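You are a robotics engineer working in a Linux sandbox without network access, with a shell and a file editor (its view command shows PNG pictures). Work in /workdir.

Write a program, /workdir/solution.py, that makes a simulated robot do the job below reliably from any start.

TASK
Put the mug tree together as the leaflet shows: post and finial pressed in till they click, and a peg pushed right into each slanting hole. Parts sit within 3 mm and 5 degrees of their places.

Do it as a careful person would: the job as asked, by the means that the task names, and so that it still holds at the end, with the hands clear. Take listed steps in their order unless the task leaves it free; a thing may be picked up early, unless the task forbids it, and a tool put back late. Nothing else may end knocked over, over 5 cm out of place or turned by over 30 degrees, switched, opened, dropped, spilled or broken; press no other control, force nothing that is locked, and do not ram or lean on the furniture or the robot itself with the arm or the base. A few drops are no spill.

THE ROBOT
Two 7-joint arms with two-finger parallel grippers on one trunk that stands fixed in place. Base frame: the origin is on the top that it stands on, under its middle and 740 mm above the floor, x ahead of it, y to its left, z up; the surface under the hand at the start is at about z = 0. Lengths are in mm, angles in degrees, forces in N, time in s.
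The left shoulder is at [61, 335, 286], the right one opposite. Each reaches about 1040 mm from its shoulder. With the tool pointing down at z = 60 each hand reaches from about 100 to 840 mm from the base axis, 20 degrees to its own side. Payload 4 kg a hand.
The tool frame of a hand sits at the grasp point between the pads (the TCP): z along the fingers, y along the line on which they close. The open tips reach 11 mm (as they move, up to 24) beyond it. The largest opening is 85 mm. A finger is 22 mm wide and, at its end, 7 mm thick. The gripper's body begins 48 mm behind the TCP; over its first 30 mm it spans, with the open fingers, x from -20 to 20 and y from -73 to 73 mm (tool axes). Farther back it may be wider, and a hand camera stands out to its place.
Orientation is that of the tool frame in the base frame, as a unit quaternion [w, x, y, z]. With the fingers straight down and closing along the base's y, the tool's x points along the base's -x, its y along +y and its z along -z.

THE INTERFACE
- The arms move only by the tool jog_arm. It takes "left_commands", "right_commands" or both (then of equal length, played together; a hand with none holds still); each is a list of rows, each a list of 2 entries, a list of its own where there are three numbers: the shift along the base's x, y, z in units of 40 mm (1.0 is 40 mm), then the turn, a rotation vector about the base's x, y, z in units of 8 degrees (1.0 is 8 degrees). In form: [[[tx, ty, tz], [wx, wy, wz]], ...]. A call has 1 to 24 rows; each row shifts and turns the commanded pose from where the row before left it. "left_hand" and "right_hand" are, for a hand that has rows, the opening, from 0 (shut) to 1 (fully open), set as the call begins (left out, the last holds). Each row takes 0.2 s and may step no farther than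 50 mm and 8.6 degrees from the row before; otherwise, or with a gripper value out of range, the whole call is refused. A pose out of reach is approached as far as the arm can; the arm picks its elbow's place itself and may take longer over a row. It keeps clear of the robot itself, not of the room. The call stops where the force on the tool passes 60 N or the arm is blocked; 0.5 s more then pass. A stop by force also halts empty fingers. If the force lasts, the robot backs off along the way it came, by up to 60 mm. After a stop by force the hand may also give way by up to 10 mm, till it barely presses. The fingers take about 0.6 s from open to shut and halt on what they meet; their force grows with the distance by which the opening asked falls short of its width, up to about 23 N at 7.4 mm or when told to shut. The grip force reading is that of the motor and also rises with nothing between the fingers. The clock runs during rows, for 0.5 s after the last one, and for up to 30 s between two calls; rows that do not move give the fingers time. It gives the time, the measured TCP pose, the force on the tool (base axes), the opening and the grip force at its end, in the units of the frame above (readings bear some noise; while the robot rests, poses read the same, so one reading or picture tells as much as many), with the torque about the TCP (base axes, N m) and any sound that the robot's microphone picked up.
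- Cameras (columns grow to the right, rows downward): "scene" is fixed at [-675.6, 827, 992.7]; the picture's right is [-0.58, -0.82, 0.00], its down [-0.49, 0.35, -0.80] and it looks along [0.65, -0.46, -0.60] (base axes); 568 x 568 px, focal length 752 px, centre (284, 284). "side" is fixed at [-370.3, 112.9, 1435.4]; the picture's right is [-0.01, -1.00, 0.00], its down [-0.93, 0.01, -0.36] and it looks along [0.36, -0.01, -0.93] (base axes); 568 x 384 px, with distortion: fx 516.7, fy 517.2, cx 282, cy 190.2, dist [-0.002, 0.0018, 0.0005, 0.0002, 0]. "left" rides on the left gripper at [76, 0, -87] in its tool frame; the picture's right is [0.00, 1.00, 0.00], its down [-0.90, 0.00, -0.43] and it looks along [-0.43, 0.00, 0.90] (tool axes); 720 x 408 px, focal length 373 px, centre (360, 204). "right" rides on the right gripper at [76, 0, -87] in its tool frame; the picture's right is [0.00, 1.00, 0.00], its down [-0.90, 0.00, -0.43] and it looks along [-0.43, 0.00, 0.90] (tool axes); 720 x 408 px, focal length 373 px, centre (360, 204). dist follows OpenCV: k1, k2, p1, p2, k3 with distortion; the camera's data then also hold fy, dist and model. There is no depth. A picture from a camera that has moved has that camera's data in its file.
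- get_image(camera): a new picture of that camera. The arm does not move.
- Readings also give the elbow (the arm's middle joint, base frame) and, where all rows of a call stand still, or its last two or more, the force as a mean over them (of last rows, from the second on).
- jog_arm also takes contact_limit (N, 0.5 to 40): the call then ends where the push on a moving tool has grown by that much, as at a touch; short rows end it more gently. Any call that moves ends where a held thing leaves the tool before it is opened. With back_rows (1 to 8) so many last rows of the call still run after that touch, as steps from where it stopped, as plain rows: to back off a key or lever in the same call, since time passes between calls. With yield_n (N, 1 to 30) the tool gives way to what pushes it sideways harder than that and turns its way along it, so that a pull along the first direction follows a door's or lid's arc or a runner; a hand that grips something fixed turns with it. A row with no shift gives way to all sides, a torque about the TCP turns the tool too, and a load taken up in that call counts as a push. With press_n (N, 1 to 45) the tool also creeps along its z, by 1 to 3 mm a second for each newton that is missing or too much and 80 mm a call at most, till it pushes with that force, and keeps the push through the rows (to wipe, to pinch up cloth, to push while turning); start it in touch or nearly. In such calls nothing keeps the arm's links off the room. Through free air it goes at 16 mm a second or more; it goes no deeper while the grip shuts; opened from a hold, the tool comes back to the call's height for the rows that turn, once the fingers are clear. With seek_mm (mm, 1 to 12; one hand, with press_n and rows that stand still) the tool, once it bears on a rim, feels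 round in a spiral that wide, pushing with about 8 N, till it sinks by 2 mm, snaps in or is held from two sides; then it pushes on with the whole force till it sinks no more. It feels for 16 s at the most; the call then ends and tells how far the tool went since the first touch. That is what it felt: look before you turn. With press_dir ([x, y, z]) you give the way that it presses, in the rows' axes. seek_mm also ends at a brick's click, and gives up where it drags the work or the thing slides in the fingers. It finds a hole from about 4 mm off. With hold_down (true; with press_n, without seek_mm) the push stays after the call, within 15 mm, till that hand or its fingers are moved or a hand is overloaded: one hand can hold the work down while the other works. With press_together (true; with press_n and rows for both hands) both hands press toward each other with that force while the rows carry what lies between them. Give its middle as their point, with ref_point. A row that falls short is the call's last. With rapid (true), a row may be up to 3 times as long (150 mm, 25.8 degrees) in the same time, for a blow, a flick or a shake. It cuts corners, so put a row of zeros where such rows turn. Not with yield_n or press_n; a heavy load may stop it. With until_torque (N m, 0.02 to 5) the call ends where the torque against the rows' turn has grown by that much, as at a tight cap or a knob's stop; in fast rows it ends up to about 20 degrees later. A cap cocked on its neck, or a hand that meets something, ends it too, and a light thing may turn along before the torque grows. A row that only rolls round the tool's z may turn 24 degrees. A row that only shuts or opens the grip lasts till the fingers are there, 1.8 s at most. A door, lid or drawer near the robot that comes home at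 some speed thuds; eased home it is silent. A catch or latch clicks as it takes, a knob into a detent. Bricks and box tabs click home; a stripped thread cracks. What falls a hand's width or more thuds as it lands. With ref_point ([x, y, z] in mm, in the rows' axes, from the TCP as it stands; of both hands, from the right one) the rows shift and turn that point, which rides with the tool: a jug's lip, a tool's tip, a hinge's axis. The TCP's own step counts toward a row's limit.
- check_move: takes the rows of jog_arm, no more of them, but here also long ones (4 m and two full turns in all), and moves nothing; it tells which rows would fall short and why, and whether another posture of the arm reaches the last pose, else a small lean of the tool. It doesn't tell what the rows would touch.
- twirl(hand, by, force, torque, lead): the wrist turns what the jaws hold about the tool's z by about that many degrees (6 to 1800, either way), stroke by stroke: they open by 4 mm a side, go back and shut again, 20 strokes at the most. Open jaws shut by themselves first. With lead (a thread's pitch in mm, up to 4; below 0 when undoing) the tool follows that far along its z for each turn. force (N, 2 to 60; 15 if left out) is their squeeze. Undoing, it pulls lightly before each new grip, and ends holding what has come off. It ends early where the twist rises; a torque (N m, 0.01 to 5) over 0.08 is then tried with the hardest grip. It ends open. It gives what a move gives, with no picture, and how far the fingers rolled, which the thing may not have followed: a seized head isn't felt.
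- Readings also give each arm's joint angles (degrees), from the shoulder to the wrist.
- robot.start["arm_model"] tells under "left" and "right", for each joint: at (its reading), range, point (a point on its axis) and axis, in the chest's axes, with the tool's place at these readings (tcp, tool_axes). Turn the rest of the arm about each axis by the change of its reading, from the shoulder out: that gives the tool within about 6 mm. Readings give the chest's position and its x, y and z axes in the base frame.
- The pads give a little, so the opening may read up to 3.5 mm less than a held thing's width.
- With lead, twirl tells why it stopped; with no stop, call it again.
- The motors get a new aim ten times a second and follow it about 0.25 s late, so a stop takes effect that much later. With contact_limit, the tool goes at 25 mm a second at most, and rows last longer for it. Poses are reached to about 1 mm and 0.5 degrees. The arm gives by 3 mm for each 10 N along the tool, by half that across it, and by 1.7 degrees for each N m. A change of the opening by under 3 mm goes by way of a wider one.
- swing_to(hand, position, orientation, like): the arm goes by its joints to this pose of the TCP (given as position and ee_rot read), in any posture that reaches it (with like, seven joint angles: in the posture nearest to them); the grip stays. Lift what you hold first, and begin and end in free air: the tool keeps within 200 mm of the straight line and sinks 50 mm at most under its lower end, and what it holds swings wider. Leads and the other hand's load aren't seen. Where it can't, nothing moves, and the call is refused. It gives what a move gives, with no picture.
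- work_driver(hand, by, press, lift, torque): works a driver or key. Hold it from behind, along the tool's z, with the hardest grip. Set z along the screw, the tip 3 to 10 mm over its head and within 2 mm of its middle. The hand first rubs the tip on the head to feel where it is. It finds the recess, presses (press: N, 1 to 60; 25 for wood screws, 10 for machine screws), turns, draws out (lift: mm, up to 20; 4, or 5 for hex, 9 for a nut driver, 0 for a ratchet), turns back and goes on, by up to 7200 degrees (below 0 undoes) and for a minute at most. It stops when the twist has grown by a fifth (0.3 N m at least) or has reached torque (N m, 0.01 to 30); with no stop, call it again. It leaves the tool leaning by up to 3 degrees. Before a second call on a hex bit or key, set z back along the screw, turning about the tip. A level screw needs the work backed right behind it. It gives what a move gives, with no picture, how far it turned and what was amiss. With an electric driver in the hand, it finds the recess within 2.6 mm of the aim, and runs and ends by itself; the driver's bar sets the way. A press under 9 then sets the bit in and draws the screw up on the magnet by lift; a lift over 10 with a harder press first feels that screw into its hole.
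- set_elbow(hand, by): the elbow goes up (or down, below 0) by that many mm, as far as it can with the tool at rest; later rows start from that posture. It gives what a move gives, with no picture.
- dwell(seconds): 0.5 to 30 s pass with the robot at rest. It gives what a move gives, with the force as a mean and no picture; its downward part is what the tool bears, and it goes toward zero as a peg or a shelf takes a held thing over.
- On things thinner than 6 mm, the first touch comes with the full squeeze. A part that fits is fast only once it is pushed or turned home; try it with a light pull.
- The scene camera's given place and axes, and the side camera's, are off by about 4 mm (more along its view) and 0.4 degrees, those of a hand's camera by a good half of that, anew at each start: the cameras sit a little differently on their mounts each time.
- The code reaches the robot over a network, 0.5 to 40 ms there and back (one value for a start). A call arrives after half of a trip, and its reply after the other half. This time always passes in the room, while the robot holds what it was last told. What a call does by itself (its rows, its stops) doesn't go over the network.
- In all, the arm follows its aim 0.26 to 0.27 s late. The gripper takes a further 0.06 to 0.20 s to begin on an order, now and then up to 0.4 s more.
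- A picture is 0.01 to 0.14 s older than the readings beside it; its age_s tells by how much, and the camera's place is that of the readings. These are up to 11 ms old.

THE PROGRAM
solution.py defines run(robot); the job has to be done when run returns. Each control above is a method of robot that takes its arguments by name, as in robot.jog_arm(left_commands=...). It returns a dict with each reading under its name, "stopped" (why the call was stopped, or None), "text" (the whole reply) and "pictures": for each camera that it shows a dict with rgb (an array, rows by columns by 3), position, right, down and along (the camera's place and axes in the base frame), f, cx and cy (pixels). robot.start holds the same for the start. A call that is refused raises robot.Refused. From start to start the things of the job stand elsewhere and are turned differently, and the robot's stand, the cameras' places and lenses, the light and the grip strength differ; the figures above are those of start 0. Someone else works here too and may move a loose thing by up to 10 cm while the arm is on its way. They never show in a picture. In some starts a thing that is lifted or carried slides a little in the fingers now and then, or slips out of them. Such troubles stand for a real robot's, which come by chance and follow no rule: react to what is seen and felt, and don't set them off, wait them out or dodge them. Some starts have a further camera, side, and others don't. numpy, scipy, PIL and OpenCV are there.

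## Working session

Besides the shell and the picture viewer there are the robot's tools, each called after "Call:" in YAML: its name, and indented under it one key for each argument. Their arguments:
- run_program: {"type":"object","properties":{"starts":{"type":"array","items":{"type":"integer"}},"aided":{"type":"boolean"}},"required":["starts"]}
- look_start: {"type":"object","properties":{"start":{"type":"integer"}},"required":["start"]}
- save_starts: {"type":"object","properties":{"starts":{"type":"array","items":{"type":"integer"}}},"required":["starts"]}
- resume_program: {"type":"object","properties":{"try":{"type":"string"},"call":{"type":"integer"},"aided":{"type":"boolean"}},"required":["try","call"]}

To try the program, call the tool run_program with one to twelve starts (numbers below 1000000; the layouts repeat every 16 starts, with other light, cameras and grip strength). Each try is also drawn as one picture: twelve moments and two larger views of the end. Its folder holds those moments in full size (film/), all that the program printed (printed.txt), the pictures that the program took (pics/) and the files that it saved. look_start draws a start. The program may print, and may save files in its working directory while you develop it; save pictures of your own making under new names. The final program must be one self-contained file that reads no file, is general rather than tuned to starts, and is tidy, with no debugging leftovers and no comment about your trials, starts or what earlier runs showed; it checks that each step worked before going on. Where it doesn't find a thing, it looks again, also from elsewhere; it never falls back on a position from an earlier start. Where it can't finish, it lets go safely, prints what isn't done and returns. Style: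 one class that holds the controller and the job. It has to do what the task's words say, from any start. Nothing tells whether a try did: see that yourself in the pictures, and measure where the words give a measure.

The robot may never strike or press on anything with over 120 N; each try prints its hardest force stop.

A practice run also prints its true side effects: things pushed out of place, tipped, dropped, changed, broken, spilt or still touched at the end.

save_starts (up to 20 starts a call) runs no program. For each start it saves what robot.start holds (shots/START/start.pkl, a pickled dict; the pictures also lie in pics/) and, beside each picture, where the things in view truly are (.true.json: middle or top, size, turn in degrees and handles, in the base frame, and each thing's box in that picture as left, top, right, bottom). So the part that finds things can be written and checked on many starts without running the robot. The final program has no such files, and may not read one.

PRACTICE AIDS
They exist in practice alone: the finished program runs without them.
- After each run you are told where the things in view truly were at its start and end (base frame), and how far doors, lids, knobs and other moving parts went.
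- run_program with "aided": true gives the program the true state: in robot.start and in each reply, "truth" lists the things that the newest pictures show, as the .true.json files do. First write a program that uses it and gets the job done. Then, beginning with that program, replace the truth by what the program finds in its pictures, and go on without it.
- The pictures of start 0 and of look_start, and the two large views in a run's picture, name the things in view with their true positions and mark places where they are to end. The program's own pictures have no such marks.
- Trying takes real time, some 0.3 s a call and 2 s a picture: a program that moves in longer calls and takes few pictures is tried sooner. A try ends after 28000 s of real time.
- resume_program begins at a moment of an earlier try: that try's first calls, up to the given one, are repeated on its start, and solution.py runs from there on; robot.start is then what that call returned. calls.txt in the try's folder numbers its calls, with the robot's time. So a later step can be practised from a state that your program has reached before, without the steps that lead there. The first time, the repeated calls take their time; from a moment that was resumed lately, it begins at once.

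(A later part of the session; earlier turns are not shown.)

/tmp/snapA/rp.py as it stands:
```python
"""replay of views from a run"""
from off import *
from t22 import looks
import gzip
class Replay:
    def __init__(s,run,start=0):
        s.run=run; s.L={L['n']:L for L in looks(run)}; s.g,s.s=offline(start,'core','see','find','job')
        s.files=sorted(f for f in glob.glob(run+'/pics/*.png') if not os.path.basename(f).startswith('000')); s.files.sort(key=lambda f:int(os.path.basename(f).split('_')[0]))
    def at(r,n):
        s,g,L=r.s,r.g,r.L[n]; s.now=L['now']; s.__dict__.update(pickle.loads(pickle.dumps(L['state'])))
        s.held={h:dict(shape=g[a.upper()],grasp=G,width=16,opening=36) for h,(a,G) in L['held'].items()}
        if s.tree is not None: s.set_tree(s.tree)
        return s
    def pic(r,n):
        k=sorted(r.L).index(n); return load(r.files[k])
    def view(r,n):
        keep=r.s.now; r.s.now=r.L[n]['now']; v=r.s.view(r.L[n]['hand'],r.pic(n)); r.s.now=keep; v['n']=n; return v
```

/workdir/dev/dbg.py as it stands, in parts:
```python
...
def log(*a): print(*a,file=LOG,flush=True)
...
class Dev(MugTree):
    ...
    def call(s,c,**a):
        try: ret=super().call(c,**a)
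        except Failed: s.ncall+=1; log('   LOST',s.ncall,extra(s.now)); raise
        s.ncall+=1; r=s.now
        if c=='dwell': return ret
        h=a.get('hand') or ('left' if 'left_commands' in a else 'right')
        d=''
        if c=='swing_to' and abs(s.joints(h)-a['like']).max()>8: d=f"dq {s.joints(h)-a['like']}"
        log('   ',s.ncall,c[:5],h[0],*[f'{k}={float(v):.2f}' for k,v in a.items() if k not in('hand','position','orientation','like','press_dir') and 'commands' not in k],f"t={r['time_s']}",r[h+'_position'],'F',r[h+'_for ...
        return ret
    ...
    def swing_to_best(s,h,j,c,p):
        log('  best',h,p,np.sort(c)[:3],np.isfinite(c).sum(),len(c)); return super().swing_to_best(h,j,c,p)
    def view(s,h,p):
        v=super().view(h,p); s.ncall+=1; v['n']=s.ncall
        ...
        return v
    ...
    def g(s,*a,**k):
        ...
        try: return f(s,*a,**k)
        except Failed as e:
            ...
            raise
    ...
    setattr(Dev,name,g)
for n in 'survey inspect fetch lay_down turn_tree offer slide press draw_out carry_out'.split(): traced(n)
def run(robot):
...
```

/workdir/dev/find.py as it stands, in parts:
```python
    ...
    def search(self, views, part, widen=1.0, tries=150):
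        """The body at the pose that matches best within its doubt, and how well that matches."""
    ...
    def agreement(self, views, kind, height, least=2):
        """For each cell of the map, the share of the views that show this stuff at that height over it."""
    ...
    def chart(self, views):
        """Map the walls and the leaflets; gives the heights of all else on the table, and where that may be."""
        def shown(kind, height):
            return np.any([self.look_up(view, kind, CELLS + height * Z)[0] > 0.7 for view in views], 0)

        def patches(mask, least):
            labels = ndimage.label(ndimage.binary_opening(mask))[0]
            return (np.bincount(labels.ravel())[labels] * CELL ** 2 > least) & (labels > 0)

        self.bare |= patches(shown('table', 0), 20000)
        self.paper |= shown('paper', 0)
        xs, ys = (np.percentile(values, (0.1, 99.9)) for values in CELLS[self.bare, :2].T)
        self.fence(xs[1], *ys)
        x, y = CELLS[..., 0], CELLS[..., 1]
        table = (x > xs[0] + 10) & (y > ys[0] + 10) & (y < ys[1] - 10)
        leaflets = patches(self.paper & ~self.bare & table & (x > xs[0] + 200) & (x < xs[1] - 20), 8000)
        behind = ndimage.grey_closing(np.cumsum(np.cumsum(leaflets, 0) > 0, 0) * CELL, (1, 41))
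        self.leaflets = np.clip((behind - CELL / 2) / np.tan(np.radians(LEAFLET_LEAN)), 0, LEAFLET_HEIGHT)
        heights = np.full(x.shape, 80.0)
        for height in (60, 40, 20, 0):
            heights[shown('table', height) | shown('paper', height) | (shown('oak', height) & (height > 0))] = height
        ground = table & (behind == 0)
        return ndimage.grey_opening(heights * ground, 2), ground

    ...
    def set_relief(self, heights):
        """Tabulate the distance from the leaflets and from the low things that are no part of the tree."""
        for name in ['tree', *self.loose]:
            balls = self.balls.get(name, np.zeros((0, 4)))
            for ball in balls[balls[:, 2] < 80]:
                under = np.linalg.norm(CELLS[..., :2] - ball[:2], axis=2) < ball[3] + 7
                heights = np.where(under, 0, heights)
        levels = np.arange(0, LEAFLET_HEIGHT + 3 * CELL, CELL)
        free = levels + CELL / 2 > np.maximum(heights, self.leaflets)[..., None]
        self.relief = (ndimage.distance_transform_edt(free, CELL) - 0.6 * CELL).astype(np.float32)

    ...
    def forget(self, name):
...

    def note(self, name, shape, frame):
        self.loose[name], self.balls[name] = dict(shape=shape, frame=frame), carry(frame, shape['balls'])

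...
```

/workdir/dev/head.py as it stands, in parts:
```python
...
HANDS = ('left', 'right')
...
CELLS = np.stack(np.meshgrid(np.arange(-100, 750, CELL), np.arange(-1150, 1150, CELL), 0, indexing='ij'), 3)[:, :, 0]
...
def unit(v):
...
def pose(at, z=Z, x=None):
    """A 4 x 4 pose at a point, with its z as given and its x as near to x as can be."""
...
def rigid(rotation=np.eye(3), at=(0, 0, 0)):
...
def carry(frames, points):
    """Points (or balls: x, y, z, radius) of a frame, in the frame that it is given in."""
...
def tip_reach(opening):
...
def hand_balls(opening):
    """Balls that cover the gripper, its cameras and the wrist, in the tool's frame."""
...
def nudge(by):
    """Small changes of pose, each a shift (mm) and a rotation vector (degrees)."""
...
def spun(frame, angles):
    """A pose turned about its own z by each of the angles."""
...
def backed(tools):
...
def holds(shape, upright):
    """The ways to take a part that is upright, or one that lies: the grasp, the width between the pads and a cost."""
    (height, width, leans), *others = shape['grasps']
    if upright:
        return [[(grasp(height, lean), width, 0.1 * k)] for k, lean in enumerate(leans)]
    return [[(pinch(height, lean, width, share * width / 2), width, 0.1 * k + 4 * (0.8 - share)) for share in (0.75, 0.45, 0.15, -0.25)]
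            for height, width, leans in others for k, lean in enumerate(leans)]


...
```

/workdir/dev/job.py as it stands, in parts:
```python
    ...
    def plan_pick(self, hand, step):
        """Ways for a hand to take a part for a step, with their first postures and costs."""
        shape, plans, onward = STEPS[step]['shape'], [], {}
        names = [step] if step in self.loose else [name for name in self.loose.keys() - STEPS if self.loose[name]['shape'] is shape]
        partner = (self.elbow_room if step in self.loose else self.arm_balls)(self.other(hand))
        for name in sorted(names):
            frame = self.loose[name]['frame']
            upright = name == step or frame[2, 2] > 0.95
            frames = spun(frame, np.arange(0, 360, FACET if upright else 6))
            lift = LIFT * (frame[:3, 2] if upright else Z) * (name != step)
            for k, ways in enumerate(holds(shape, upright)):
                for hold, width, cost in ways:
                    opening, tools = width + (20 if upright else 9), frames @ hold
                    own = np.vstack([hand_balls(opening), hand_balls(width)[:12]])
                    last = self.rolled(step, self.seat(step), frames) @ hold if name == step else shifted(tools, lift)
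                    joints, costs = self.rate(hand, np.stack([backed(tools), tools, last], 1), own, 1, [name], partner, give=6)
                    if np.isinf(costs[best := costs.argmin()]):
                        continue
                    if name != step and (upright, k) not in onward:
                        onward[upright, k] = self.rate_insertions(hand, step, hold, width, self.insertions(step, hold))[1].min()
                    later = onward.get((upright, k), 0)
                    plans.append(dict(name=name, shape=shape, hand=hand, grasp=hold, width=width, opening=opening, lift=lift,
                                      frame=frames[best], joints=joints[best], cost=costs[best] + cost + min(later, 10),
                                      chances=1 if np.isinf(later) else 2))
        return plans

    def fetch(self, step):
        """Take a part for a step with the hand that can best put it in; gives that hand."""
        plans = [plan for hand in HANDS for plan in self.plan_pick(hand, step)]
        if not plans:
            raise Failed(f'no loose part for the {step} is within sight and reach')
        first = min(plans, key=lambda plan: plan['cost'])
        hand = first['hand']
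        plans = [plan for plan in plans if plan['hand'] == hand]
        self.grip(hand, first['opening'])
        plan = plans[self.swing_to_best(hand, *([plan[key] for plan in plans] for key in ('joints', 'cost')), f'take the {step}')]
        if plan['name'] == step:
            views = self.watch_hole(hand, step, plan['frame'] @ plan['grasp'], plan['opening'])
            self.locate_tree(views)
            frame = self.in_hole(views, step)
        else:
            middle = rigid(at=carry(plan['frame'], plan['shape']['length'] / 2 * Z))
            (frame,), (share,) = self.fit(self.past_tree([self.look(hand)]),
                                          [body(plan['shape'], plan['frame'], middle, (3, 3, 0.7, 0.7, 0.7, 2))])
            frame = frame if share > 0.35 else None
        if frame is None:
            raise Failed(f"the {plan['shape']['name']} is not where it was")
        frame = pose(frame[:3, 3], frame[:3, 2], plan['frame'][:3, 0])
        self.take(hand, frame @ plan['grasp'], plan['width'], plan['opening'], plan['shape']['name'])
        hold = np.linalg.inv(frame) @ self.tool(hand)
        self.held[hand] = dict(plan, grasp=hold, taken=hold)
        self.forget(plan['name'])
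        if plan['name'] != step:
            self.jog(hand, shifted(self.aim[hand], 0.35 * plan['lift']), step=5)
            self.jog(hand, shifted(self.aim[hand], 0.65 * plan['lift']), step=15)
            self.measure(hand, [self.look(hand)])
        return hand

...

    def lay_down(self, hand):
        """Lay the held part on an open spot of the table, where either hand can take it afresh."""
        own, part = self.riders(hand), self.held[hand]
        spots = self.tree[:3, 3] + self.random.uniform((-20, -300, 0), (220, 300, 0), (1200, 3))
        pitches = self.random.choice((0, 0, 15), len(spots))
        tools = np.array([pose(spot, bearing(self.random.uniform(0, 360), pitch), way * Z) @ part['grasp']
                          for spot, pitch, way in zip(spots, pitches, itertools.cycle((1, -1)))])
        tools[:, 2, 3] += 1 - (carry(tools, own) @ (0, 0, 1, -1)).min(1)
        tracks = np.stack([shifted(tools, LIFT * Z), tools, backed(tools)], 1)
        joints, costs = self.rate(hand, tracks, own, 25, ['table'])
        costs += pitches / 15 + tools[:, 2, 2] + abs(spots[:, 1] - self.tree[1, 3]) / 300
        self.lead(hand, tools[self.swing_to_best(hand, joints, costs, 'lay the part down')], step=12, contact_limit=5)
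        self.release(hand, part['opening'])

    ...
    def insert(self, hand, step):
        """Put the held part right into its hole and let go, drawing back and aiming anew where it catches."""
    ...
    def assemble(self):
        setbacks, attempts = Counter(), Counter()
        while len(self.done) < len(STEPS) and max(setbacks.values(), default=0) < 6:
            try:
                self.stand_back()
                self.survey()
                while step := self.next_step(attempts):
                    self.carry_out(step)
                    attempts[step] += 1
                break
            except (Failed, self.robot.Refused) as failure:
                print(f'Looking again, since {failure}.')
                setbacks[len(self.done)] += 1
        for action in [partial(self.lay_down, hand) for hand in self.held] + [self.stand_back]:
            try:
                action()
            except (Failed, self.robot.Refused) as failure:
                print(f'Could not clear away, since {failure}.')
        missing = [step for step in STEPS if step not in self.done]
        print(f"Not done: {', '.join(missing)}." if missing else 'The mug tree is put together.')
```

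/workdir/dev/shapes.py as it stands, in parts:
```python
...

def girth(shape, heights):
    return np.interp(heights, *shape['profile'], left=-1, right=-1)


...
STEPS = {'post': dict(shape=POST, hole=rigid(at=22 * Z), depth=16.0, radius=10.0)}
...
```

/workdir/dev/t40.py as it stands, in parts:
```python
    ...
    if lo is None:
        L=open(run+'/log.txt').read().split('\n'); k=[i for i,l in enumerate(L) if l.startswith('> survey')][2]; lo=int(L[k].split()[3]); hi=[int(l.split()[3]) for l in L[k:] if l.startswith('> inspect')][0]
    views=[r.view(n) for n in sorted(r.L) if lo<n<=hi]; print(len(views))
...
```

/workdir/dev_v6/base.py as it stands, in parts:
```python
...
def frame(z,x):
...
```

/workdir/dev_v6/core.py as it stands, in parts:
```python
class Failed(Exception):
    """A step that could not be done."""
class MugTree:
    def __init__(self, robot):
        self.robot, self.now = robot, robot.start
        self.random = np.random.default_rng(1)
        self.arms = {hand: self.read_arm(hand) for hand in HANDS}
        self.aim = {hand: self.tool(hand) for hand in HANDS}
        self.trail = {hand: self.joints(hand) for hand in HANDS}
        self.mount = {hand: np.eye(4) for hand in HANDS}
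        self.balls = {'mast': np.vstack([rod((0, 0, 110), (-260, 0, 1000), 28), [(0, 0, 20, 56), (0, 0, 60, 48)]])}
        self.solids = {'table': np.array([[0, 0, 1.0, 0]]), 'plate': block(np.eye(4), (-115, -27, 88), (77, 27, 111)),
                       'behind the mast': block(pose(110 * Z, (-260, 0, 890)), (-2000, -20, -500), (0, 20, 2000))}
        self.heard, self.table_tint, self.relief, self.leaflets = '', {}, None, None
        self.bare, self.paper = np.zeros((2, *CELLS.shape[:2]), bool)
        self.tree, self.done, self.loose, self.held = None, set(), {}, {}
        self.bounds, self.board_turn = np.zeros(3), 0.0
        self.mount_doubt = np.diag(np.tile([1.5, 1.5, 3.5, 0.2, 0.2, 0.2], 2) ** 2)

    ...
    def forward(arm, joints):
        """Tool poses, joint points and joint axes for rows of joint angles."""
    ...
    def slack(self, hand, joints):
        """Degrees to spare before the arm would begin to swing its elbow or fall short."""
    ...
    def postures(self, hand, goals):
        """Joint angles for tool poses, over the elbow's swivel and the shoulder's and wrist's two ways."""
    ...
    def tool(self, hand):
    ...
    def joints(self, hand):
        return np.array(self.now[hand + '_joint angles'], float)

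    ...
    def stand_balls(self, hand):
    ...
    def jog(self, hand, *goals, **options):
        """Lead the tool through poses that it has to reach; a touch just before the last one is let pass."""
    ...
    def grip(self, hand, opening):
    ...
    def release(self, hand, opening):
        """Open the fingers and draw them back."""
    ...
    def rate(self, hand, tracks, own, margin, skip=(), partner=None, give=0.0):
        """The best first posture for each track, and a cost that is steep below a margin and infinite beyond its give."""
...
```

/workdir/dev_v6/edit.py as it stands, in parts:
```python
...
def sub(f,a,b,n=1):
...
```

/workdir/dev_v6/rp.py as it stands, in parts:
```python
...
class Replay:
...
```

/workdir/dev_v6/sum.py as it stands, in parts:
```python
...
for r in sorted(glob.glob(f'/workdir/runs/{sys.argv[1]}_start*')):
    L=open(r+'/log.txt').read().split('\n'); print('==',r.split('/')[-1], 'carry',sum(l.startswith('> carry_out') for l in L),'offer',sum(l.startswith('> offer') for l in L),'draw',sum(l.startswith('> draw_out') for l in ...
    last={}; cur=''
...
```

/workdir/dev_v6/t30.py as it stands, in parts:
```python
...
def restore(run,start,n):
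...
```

View /tmp/a.png

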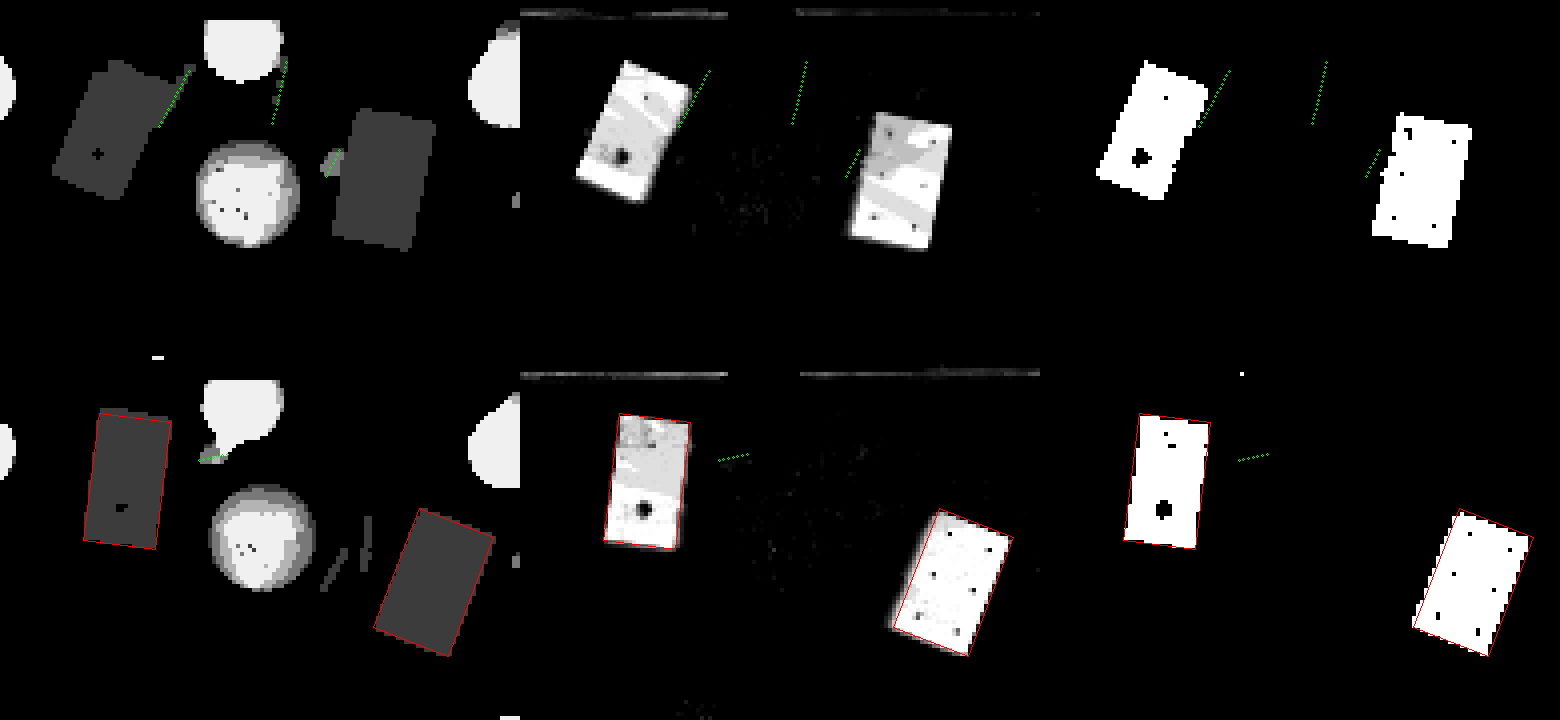

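```bash
cd /workdir; grep -n "fit.*finial" runs/034_start6/log.txt | head -3 | cut -c1-150; grep -n "fit.*finial" runs/034_start12/log.txt | head -3 | cut -c1-150; a=$(grep -m1 "fit.*finial" runs/034_start6/log.txt | sed 's/ *fit\([0-9]*\).*/\1/'); b=$(grep -m1 "fit.*finial" runs/034_start12/log.txt | sed 's/ *fit\([0-9]*\).*/\1/'); python3 -c "
import cv2,numpy as np
cv2.imwrite('/tmp/a.png',np.hstack([cv2.imread('runs/034_start6/fit%03d.jpg'%$a),cv2.imread('runs/034_start12/fit%03d.jpg'%$b)]))"; grep -h "take the finial\|take the post" runs/034_start*/log.txt
```

```text
463:  fit83 [342] finial [  -0.4 -237.4    1.1] el 89.8 az 138.0 yaw 60.0 share 0.90/87 d [ 0.13  0.93 -0.04  0.55 -0.18  0.02] err [-0.5  0.6  0.6] 0
469:  fit84 [349] finial [  -0.4 -235.8   72. ] el 89.1 az -126.2 yaw 60.2 share 0.89/106 d [-1.36 -0.56  1.52  0.13 -1.36 -0.07] err [0.4 0.9 0.5] 0 
477:  fit85 [353, 357] finial [161.5  43.1 275.4] el 89.8 az 54.9 yaw 38.5 share 0.84/152 d [-2.24 -0.35 -0.44 -0.12  3.8   0.08] err [-0.5  0.1 -0.1]
451:  fit87 [324] finial [  25.2 -145.9    9. ] el 89.6 az 41.2 yaw -150.0 share 0.89/73 d [ 0.33 -0.15 -0.36  0.64 -0.46 -0.01] err [-0.7 -0.8  0.5] 
457:  fit88 [331] finial [  25.5 -144.3   75.8] el 85.4 az 39.5 yaw -149.6 share 0.58/84 d [-6.17  0.18  1.98 -0.7  -2.89  0.02] err [ 1.9  0.9 -2.8] 
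458:  fit89 [331] finial [  26.2 -144.1   77.1] el 87.8 az 115.5 yaw -146.2 share 0.55/82 d [-7.78  0.1   3.95 -0.36 -7.89  0.02] err [ 0.9  0.7 -1.4]
  best right take the post [1.77 1.89 2.  ] 4 4
  best left take the finial [2.23 2.25 2.28] 4 4
  best right take the post [1.75 1.89 2.  ] 4 4
  best left take the finial [2.2  2.27 2.27] 4 4
  best right take the post [1.84 2.03 2.14] 4 4
  best left take the finial [2.15 2.25 2.39] 4 4
  best right take the post [6.76 6.79 8.07] 24 63
  best right take the post [5.62 5.81 6.25] 14 63
  best right take the finial [2.17 2.33 2.52] 3 4
  best left take the post [2.21 2.25 2.42] 4 4
  best left take the finial [2.3  2.46 2.73] 3 4
  best left take the post [2.01 2.22 2.23] 4 4
  best left take the finial [2.16 2.53 2.62] 3 4
  best right take the finial [4.48 4.7  5.15] 12 49
  best right take the post [4.94 4.95 4.95] 34 63
  best left take the finial [2.22 2.26 2.56] 4 4
```

View /tmp/a.png

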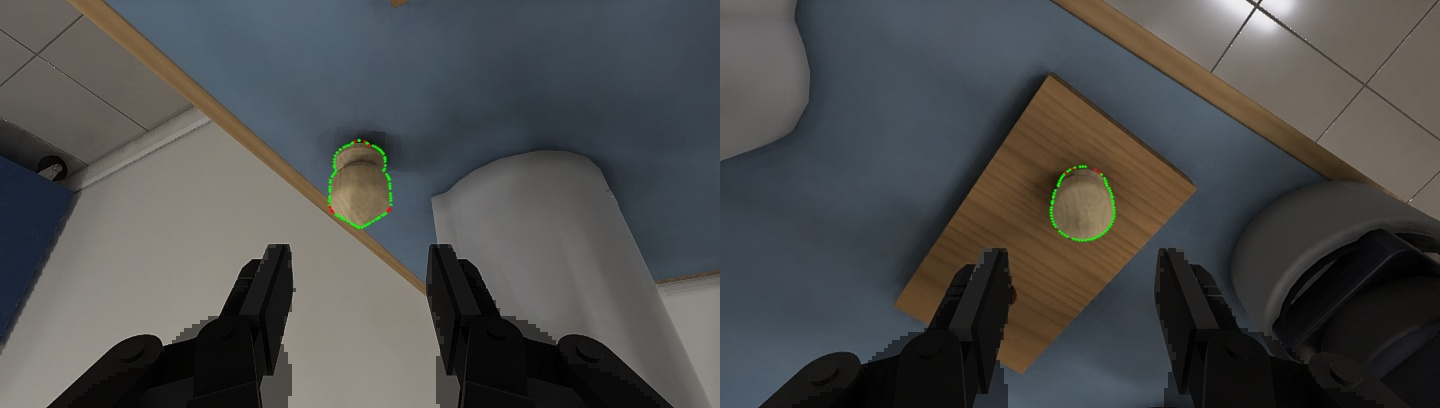

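```bash
cd /workdir/dev; cat > t41.py <<'E'
from rp import *
import re,ast
for run in sorted(glob.glob('/workdir/runs/036_start*')):
    r=None
    for l in open(run+'/log.txt'):
        if "meet the robot" in l:
            r=r or Replay(run,int(run.split('start')[1])%16); s,g=r.s,r.g
            n=int(l.split()[0]); h='left' if l.split()[2]=='l' else 'right'; p=ast.literal_eval(re.search(r't=\S+ (\[.*?\])',l)[1]); o=float(re.search(r' o (\S+)',l)[1])
            s.now=r.L[max(k for k in r.L if k<n)]['now']; T=s.tool(h); T[:3,3]=p; B=g['carry'](T,g['hand_balls'](o))
            d=g['cdist'](B[:,:3],s.balls['mast'][:,:3])-s.balls['mast'][:,3]-B[:,3:]; i,j=np.unravel_index(d.argmin(),d.shape)
            pl=s.solids['plate']; dp=(B[:,:3]@pl[:,:3].T-pl[:,3]).max(1)-B[:,3]
            print(run[-2:],n,p,'mast',d.min().round(1),B[i].round(),s.balls['mast'][j].round(),'cyl',(np.hypot(*B[i,:2])-B[i,3]).round(1),'plate',dp.min().round(1),B[dp.argmin()].round())
E
python3 t41.py
```

```text
50 482 [61.0, -64.2, 41.0] mast 6.0 [ 42. -43.  47.   4.] [ 0.  0. 20. 56.] cyl 56.1 plate 5.6 [ 88. -51.  93.  18.]
50 546 [63.0, -62.2, 41.0] mast 6.2 [ 44. -41.  47.   4.] [ 0.  0. 20. 56.] cyl 56.4 plate 1.5 [ 93. -46.  91.  18.]
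50 743 [63.2, -66.5, 42.2] mast 10.3 [ 49. -42.  47.   4.] [ 0.  0. 20. 56.] cyl 60.9 plate 11.8 [ 90. -57.  96.  18.]
50 806 [61.9, -65.5, 40.5] mast 6.6 [ 49. -40.  42.   4.] [ 0.  0. 20. 56.] cyl 58.9 plate 9.9 [ 81. -55.  97.  18.]
50 866 [62.5, -67.0, 41.8] mast 10.0 [ 49. -43.  46.   4.] [ 0.  0. 20. 56.] cyl 61.0 plate 12.4 [ 90. -57.  95.  18.]
50 976 [65.9, -68.9, 42.7] mast 12.9 [ 54. -42.  44.   4.] [ 0.  0. 20. 56.] cyl 64.7 plate 12.2 [ 91. -57.  96.  18.]
51 442 [7.2, 80.9, 29.9] mast -0.4 [15. 57. 26.  4.] [ 0.  0. 20. 56.] cyl 55.3 plate 31.3 [-24.  76.  78.  18.]
51 825 [47.5, 63.0, 37.0] mast -1.6 [40. 42. 26.  4.] [ 0.  0. 20. 56.] cyl 54.1 plate 2.7 [49. 48. 92. 18.]
51 942 [46.8, 64.9, 34.7] mast -0.7 [40. 44. 23.  4.] [ 0.  0. 20. 56.] cyl 55.2 plate 4.4 [47. 49. 90. 18.]
51 1063 [50.1, 68.2, 37.3] mast 1.4 [37. 48. 31.  4.] [ 0.  0. 20. 56.] cyl 56.3 plate 12.5 [66. 58. 92. 18.]
```

```bash
cd /workdir; python3 - <<'E'
import sys
sys.path.insert(0,'/workdir/dev')
from edit import *
sub('head.py','(0.75, 0.45, 0.15, -0.25)','(0.85, 0.55)')
sub('head.py','0.1 * k + 4 * (0.8 - share)','0.1 * k + 5 * (0.85 - share)')
sub('core.py',"[(0, 0, 20, 56), (0, 0, 60, 48)])}","[(0, 0, z, 57) for z in (8, 26, 44)])}") if 0 else None
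sub('core.py',"[(0, 0, 20, 56), (0, 0, 60, 48)]","[(0, 0, z, 57) for z in (8, 26, 44)]")
sub('core.py',"self.bare, self.paper = np.zeros((2, *CELLS.shape[:2]), bool)","self.bare, self.paper, self.boards = np.zeros((3, *CELLS.shape[:2]), bool)")
sub('core.py',"self.tree, self.done, self.loose, self.held = None, set(), {}, {}","self.tree, self.done, self.loose, self.held, self.missed = None, set(), {}, {}, []")
sub('find.py',"""        self.paper |= shown('paper', 0)
""","""        self.paper |= shown('paper', 0)
        self.boards = self.agreement(views, 'oak', 18) > 0.65
""")
sub('find.py',"heights = np.where(under, 0, heights)","heights = np.where(under, 20 * self.boards, heights)")
sub('head.py','''def girth(shape, heights):''','''def middle(shape, frame):
    return carry(frame, shape['length'] / 2 * Z)


def girth(shape, heights):''') if 0 else None
sub('job.py','''            upright = name == step or frame[2, 2] > 0.95
''','''            upright = name == step or frame[2, 2] > 0.95
            if not upright and any(np.linalg.norm(self.centre(name) - place) < 25 for place in self.missed):
                continue
''')
sub('job.py','''        if not plans:
            raise Failed(f'no loose part for the {step} is within sight and reach')
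        first = min(plans, key=lambda plan: plan['cost'])
        hand = first['hand']
''','''        if not plans:
            self.missed = []
            for name, part in self.loose.items():
                if part['shape'] is STEPS[step]['shape'] and name not in STEPS and part['frame'][2, 2] < 0.95:
                    with suppress(Failed):
                        self.shove(name)
                        break
            raise Failed(f'no loose part for the {step} was within sight and reach')
        first = min(plans, key=lambda plan: plan['cost'])
        hand = first['hand']
        self.missed.append(self.centre(first['name']))
''')
sub('job.py','''            middle = rigid(at=carry(plan['frame'], plan['shape']['length'] / 2 * Z))
''','''            middle = rigid(at=self.centre(plan['name']))
''')
sub('job.py','''        self.forget(plan['name'])
        if plan['name'] != step:''','''        self.forget(plan['name'])
        self.missed.pop()
        if plan['name'] != step:''')
sub('find.py','''    def note(self, name, shape, frame):''','''    def centre(self, name):
        return carry(self.loose[name]['frame'], self.loose[name]['shape']['length'] / 2 * Z)

    def note(self, name, shape, frame):''')
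sub('job.py','''    def lay_down(self, hand):''','''    def lanes(self, name):
        """Shifts along the table by which a fallen part can be pushed, and how much room it has after each."""
        balls, along = self.balls[name], self.loose[name]['frame'][:3, 2] * (1, 1, 0)
        ways = along * self.random.choice((-1, 1), (500, 1)) + self.random.normal(0, 1, (500, 3)) * self.random.choice((0.1, 2), (500, 1))
        shifts = unit(ways * (1, 1, 0)) * self.random.uniform(20, 100, (500, 1))
        path = balls + np.multiply.outer(np.linspace(0, 1, 7), np.insert(shifts, 3, 0, 1))[:, :, None]
        stands, skip = np.vstack([self.stand_balls(hand) for hand in HANDS]), [name, 'table']
        room = self.room(path, stands, skip)
        above = self.room(path[-1, :, :, None] + np.outer((0, 40, 80), (0, 0, 1, 0.3)), stands, skip)
        inland = path[-1, :, :, 0].min(1) > min(balls[:, 0].min(), 20) - 1
        keep = inland & (room.min(0) > min(room[0, 0], 0) - 3)
        return shifts[keep], above[keep].clip(-10, 30).mean(1)

    def shove(self, name):
        """Push a fallen part that is hard to take out into the open, with the shut fingers."""
        (shifts, openness), own, count = self.lanes(name), hand_balls(0), 6000
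        if not len(shifts):
            raise Failed(f'the {name} is boxed in')
        lane = self.random.integers(len(shifts), size=count)
        ways, centre = unit(shifts[lane]), self.centre(name)
        tools = nudge(self.random.normal(0, 1, (count, 6)) * (0, 0, 0, 28, 28, 0)) @ spun(pose(0 * Z, -Z), self.random.uniform(0, 360, count))
        behind = self.random.uniform(12, self.loose[name]['shape']['length'] / 2 + 20, (count, 1))
        aside = self.random.uniform(-9, 9, (count, 1))
        tools[:, :3, 3] = centre - behind * ways + aside * np.cross(Z, ways) - (tip_reach(0) - 4) * tools[:, :3, 2]
        tools[:, 2, 3] += max(3, centre[2] - 5) - (carry(tools, own) @ (0, 0, 1, -1)).min(1)
        tips = carry(tools, own).reshape(-1, 4)
        gaps = (cdist(tips[:, :3], self.balls[name][:, :3]) - self.balls[name][:, 3] - tips[:, 3:]).reshape(count, -1).min(1)
        near = (gaps > 3) & (gaps < 8)
        tools, lane, ways, aside = tools[near], lane[near], ways[near], aside[near, 0]
        moves = [nudge(share * np.hstack([shifts[lane] + 5 * ways, 0 * ways])) @ tools for share in np.linspace(0, 1, 6)]
        tracks = np.stack([backed(tools), *moves, backed(moves[-1])], 1)
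        rated = {hand: self.rate(hand, tracks, own, 1, [name, 'table']) for hand in HANDS}
        hand = min(rated, key=lambda hand: rated[hand][1].min())
        slant = abs(np.cross(ways, self.loose[name]['frame'][:3, 2])[:, 2] * (ways @ self.loose[name]['frame'][:3, 2]))
        self.grip(hand, 0)
        k = self.swing_to_best(hand, rated[hand][0], rated[hand][1] - openness[lane] / 6 + abs(aside) / 10 + 2 * slant, f'push the {name}')
        try:
            self.jog(hand, tools[k], step=10, contact_limit=6)
            self.lead(hand, moves[-1][k], step=10, contact_limit=6)
        finally:
            self.release(hand, 0)

    def lay_down(self, hand):''')
sub('job.py','default=0) < 6:','default=0) < 10:')
sub('dbg.py','survey inspect fetch lay_down','survey inspect fetch shove lay_down')
E
cd dev; cat > t42.py <<'E'
from t30 import *
import re
cases=[(49,616),(49,770),(50,736),(51,935),(52,391),(52,540),(61,722),(59,893),(59,1253),(59,1576),(61,466)]
out=[]
for st,ck in cases:
    run=f'/workdir/runs/036_start{st}'; r,s,g=restore(run,st%16,ck); X,Y,Z,CELLS=g['X'],g['Y'],g['Z'],g['CELLS']
    L=open(run+'/log.txt').read().split('\n'); c=[i for i,l in enumerate(L) if l.startswith('> carry_out') and f'call {ck} ' in l][0]; step=L[c][12:L[c].index(' call')]
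    k=[i for i,l in enumerate(L[:c]) if l.startswith('> survey')][-1]; lo=int(L[k].split()[3]); hi=[int(l.split()[3]) for l in L[k:] if l.startswith('> inspect')][0]
    keep=s.now; views=[r.view(n) for n in sorted(r.L) if lo<n<=hi]; s.missed=[]; s.balls['mast']=g['MugTree'](s.robot).balls['mast']
    h,gr=s.chart(views); s.set_relief(h)
    s.now=r.L[max(n for n in r.L if n<=lo+1 or n==min(r.L))]['now']
    for hd in g['HANDS']:
        tools=np.array([g['pose']((280,s.tree[1,3]+g['OUTWARD'][hd]*360,470),-Z,g['bearing'](a)) for a in range(0,360,45)]); i,j=s.postures(hd,tools); q=j[s.slack(hd,j).argmax()]; T=s.forward(s.arms[hd],q[None])[0][0]
        x,y,z,w=Rotation.from_matrix(T[:3,:3]).as_quat(); s.now=dict(s.now); s.now.update({hd+'_position':T[:3,3],hd+'_ee_rot':[w,x,y,z],hd+'_joint angles':q,hd+'_opening':85})
    t=time.time(); plans=[p for hd in g['HANDS'] for p in s.plan_pick(hd,step)]; print(st,ck,step,'plans',sorted((round(float(p['cost']),1),p['name']) for p in plans)[:3],f'{time.time()-t:.1f}s')
    im=cv2.cvtColor(cv2.resize(np.clip(255-s.relief[10:90,185:285,1]*6,0,255).astype(np.uint8)//2,None,fx=5,fy=5,interpolation=cv2.INTER_NEAREST),cv2.COLOR_GRAY2BGR)
    px=lambda p:(int(round(((p[1]+1150)/5-185+.5)*5)),int(round(((p[0]+100)/5-10+.5)*5)))
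    for n,B in s.balls.items():
        for b in B[B[:,2]<45]: cv2.circle(im,px(b),int(b[3]),(0,255,0) if n in s.loose else (200,120,0))
    class Stop(Exception): pass
    def stb(hand,j,c,p):
        k=np.argmin(c); print('    ',hand,p,np.sort(c)[:3],np.isfinite(c).sum(),len(c))
        if np.isinf(c[k]): raise g['Failed']('none')
        return k
    def lead(hand,T,**k):
        B=g['carry'](T,g['hand_balls'](0)); s.pts.append(B[B[:,2]<35]); s.tl=T
    s.swing_to_best=stb; s.grip=s.release=lambda *a:0; s.jog=s.lead=lead
    for n,p in s.loose.items():
        if p['shape'] is g['STEPS'][step]['shape'] and p['frame'][2,2]<0.95:
            s.pts=[]; t=time.time()
            try: s.shove(n)
            except g['Failed'] as e: print('    ',n,e); continue
            print('      tool z',s.tl[:3,2],f'{time.time()-t:.1f}s')
            for P,col in zip(s.pts,((0,0,255),(0,255,255))):
                for b in P: cv2.circle(im,px(b),int(b[3]),col)
    cv2.putText(im,f'{st} {ck}',(5,390),0,0.6,(255,255,255)); out.append(im)
out+=[out[0]*0]*(-len(out)%4)
cv2.imwrite('/tmp/a.png',np.vstack([np.hstack(out[i:i+4]) for i in range(0,len(out),4)]))
E
python3 t42.py
```

```text
49 616 upper peg 1 plans [(13.0, 'peg 2'), (18.2, 'peg 2'), (18.4, 'peg 2')] 1.9s
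     left push the peg 1 [inf inf inf] 0 658
     peg 1 none
     left push the peg 2 [inf inf inf] 0 684
     peg 2 none
49 770 upper peg 1 plans [(11.5, 'peg 2'), (12.0, 'peg 2'), (18.0, 'peg 2')] 2.1s
     left push the peg 1 [inf inf inf] 0 681
     peg 1 none
     left push the peg 2 [inf inf inf] 0 686
     peg 2 none
50 736 finial plans [] 0.5s
     left push the finial 1 [inf inf inf] 0 1051
     finial 1 none
51 935 upper peg 1 plans [] 1.4s
     left push the peg 0 [inf inf inf] 0 690
     peg 0 none
     peg 2 the peg 2 is boxed in
52 391 upper peg 1 plans [(10.0, 'peg 0'), (10.2, 'peg 0'), (11.1, 'peg 0')] 3.2s
     left push the peg 0 [3.72  inf  inf] 1 711
      tool z [ 0.56  0.32 -0.77] 0.9s
     left push the peg 1 [inf inf inf] 0 730
     peg 1 none
52 540 upper peg 1 plans [(8.9, 'peg 1'), (10.1, 'peg 1'), (11.7, 'peg 3')] 2.7s
     right push the peg 1 [2.29  inf  inf] 1 621
      tool z [-0.83  0.12 -0.54] 1.1s
     left push the peg 3 [inf inf inf] 0 797
     peg 3 none
61 722 finial plans [] 0.5s
     left push the finial 0 [5.34  inf  inf] 1 900
      tool z [-0.45  0.58 -0.68] 0.8s
59 893 upper peg 1 plans [(10.0, 'peg 0'), (10.0, 'peg 0'), (11.0, 'peg 2')] 4.2s
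     right push the peg 0 [-1.48 -1.24 -0.99] 140 723
      tool z [ 0.25  0.21 -0.95] 5.4s
     right push the peg 2 [0.49 0.69 0.99] 18 723
      tool z [-0.24 -0.21 -0.95] 1.5s
59 1253 upper peg 2 plans [(9.7, 'peg 1'), (10.2, 'peg 1'), (10.3, 'peg 1')] 2.8s
     left push the peg 1 [-1.27 -1.02 -0.61] 70 741
      tool z [-0.66 -0.39 -0.64] 5.6s
59 1576 finial plans [(14.1, 'finial 0'), (14.4, 'finial 0'), (20.6, 'finial 0')] 0.8s
     left push the finial 0 [-1.29 -1.27 -0.83] 20 864
      tool z [-0.76 -0.5  -0.42] 1.6s
61 466 upper peg 1 plans [] 0.0s
```

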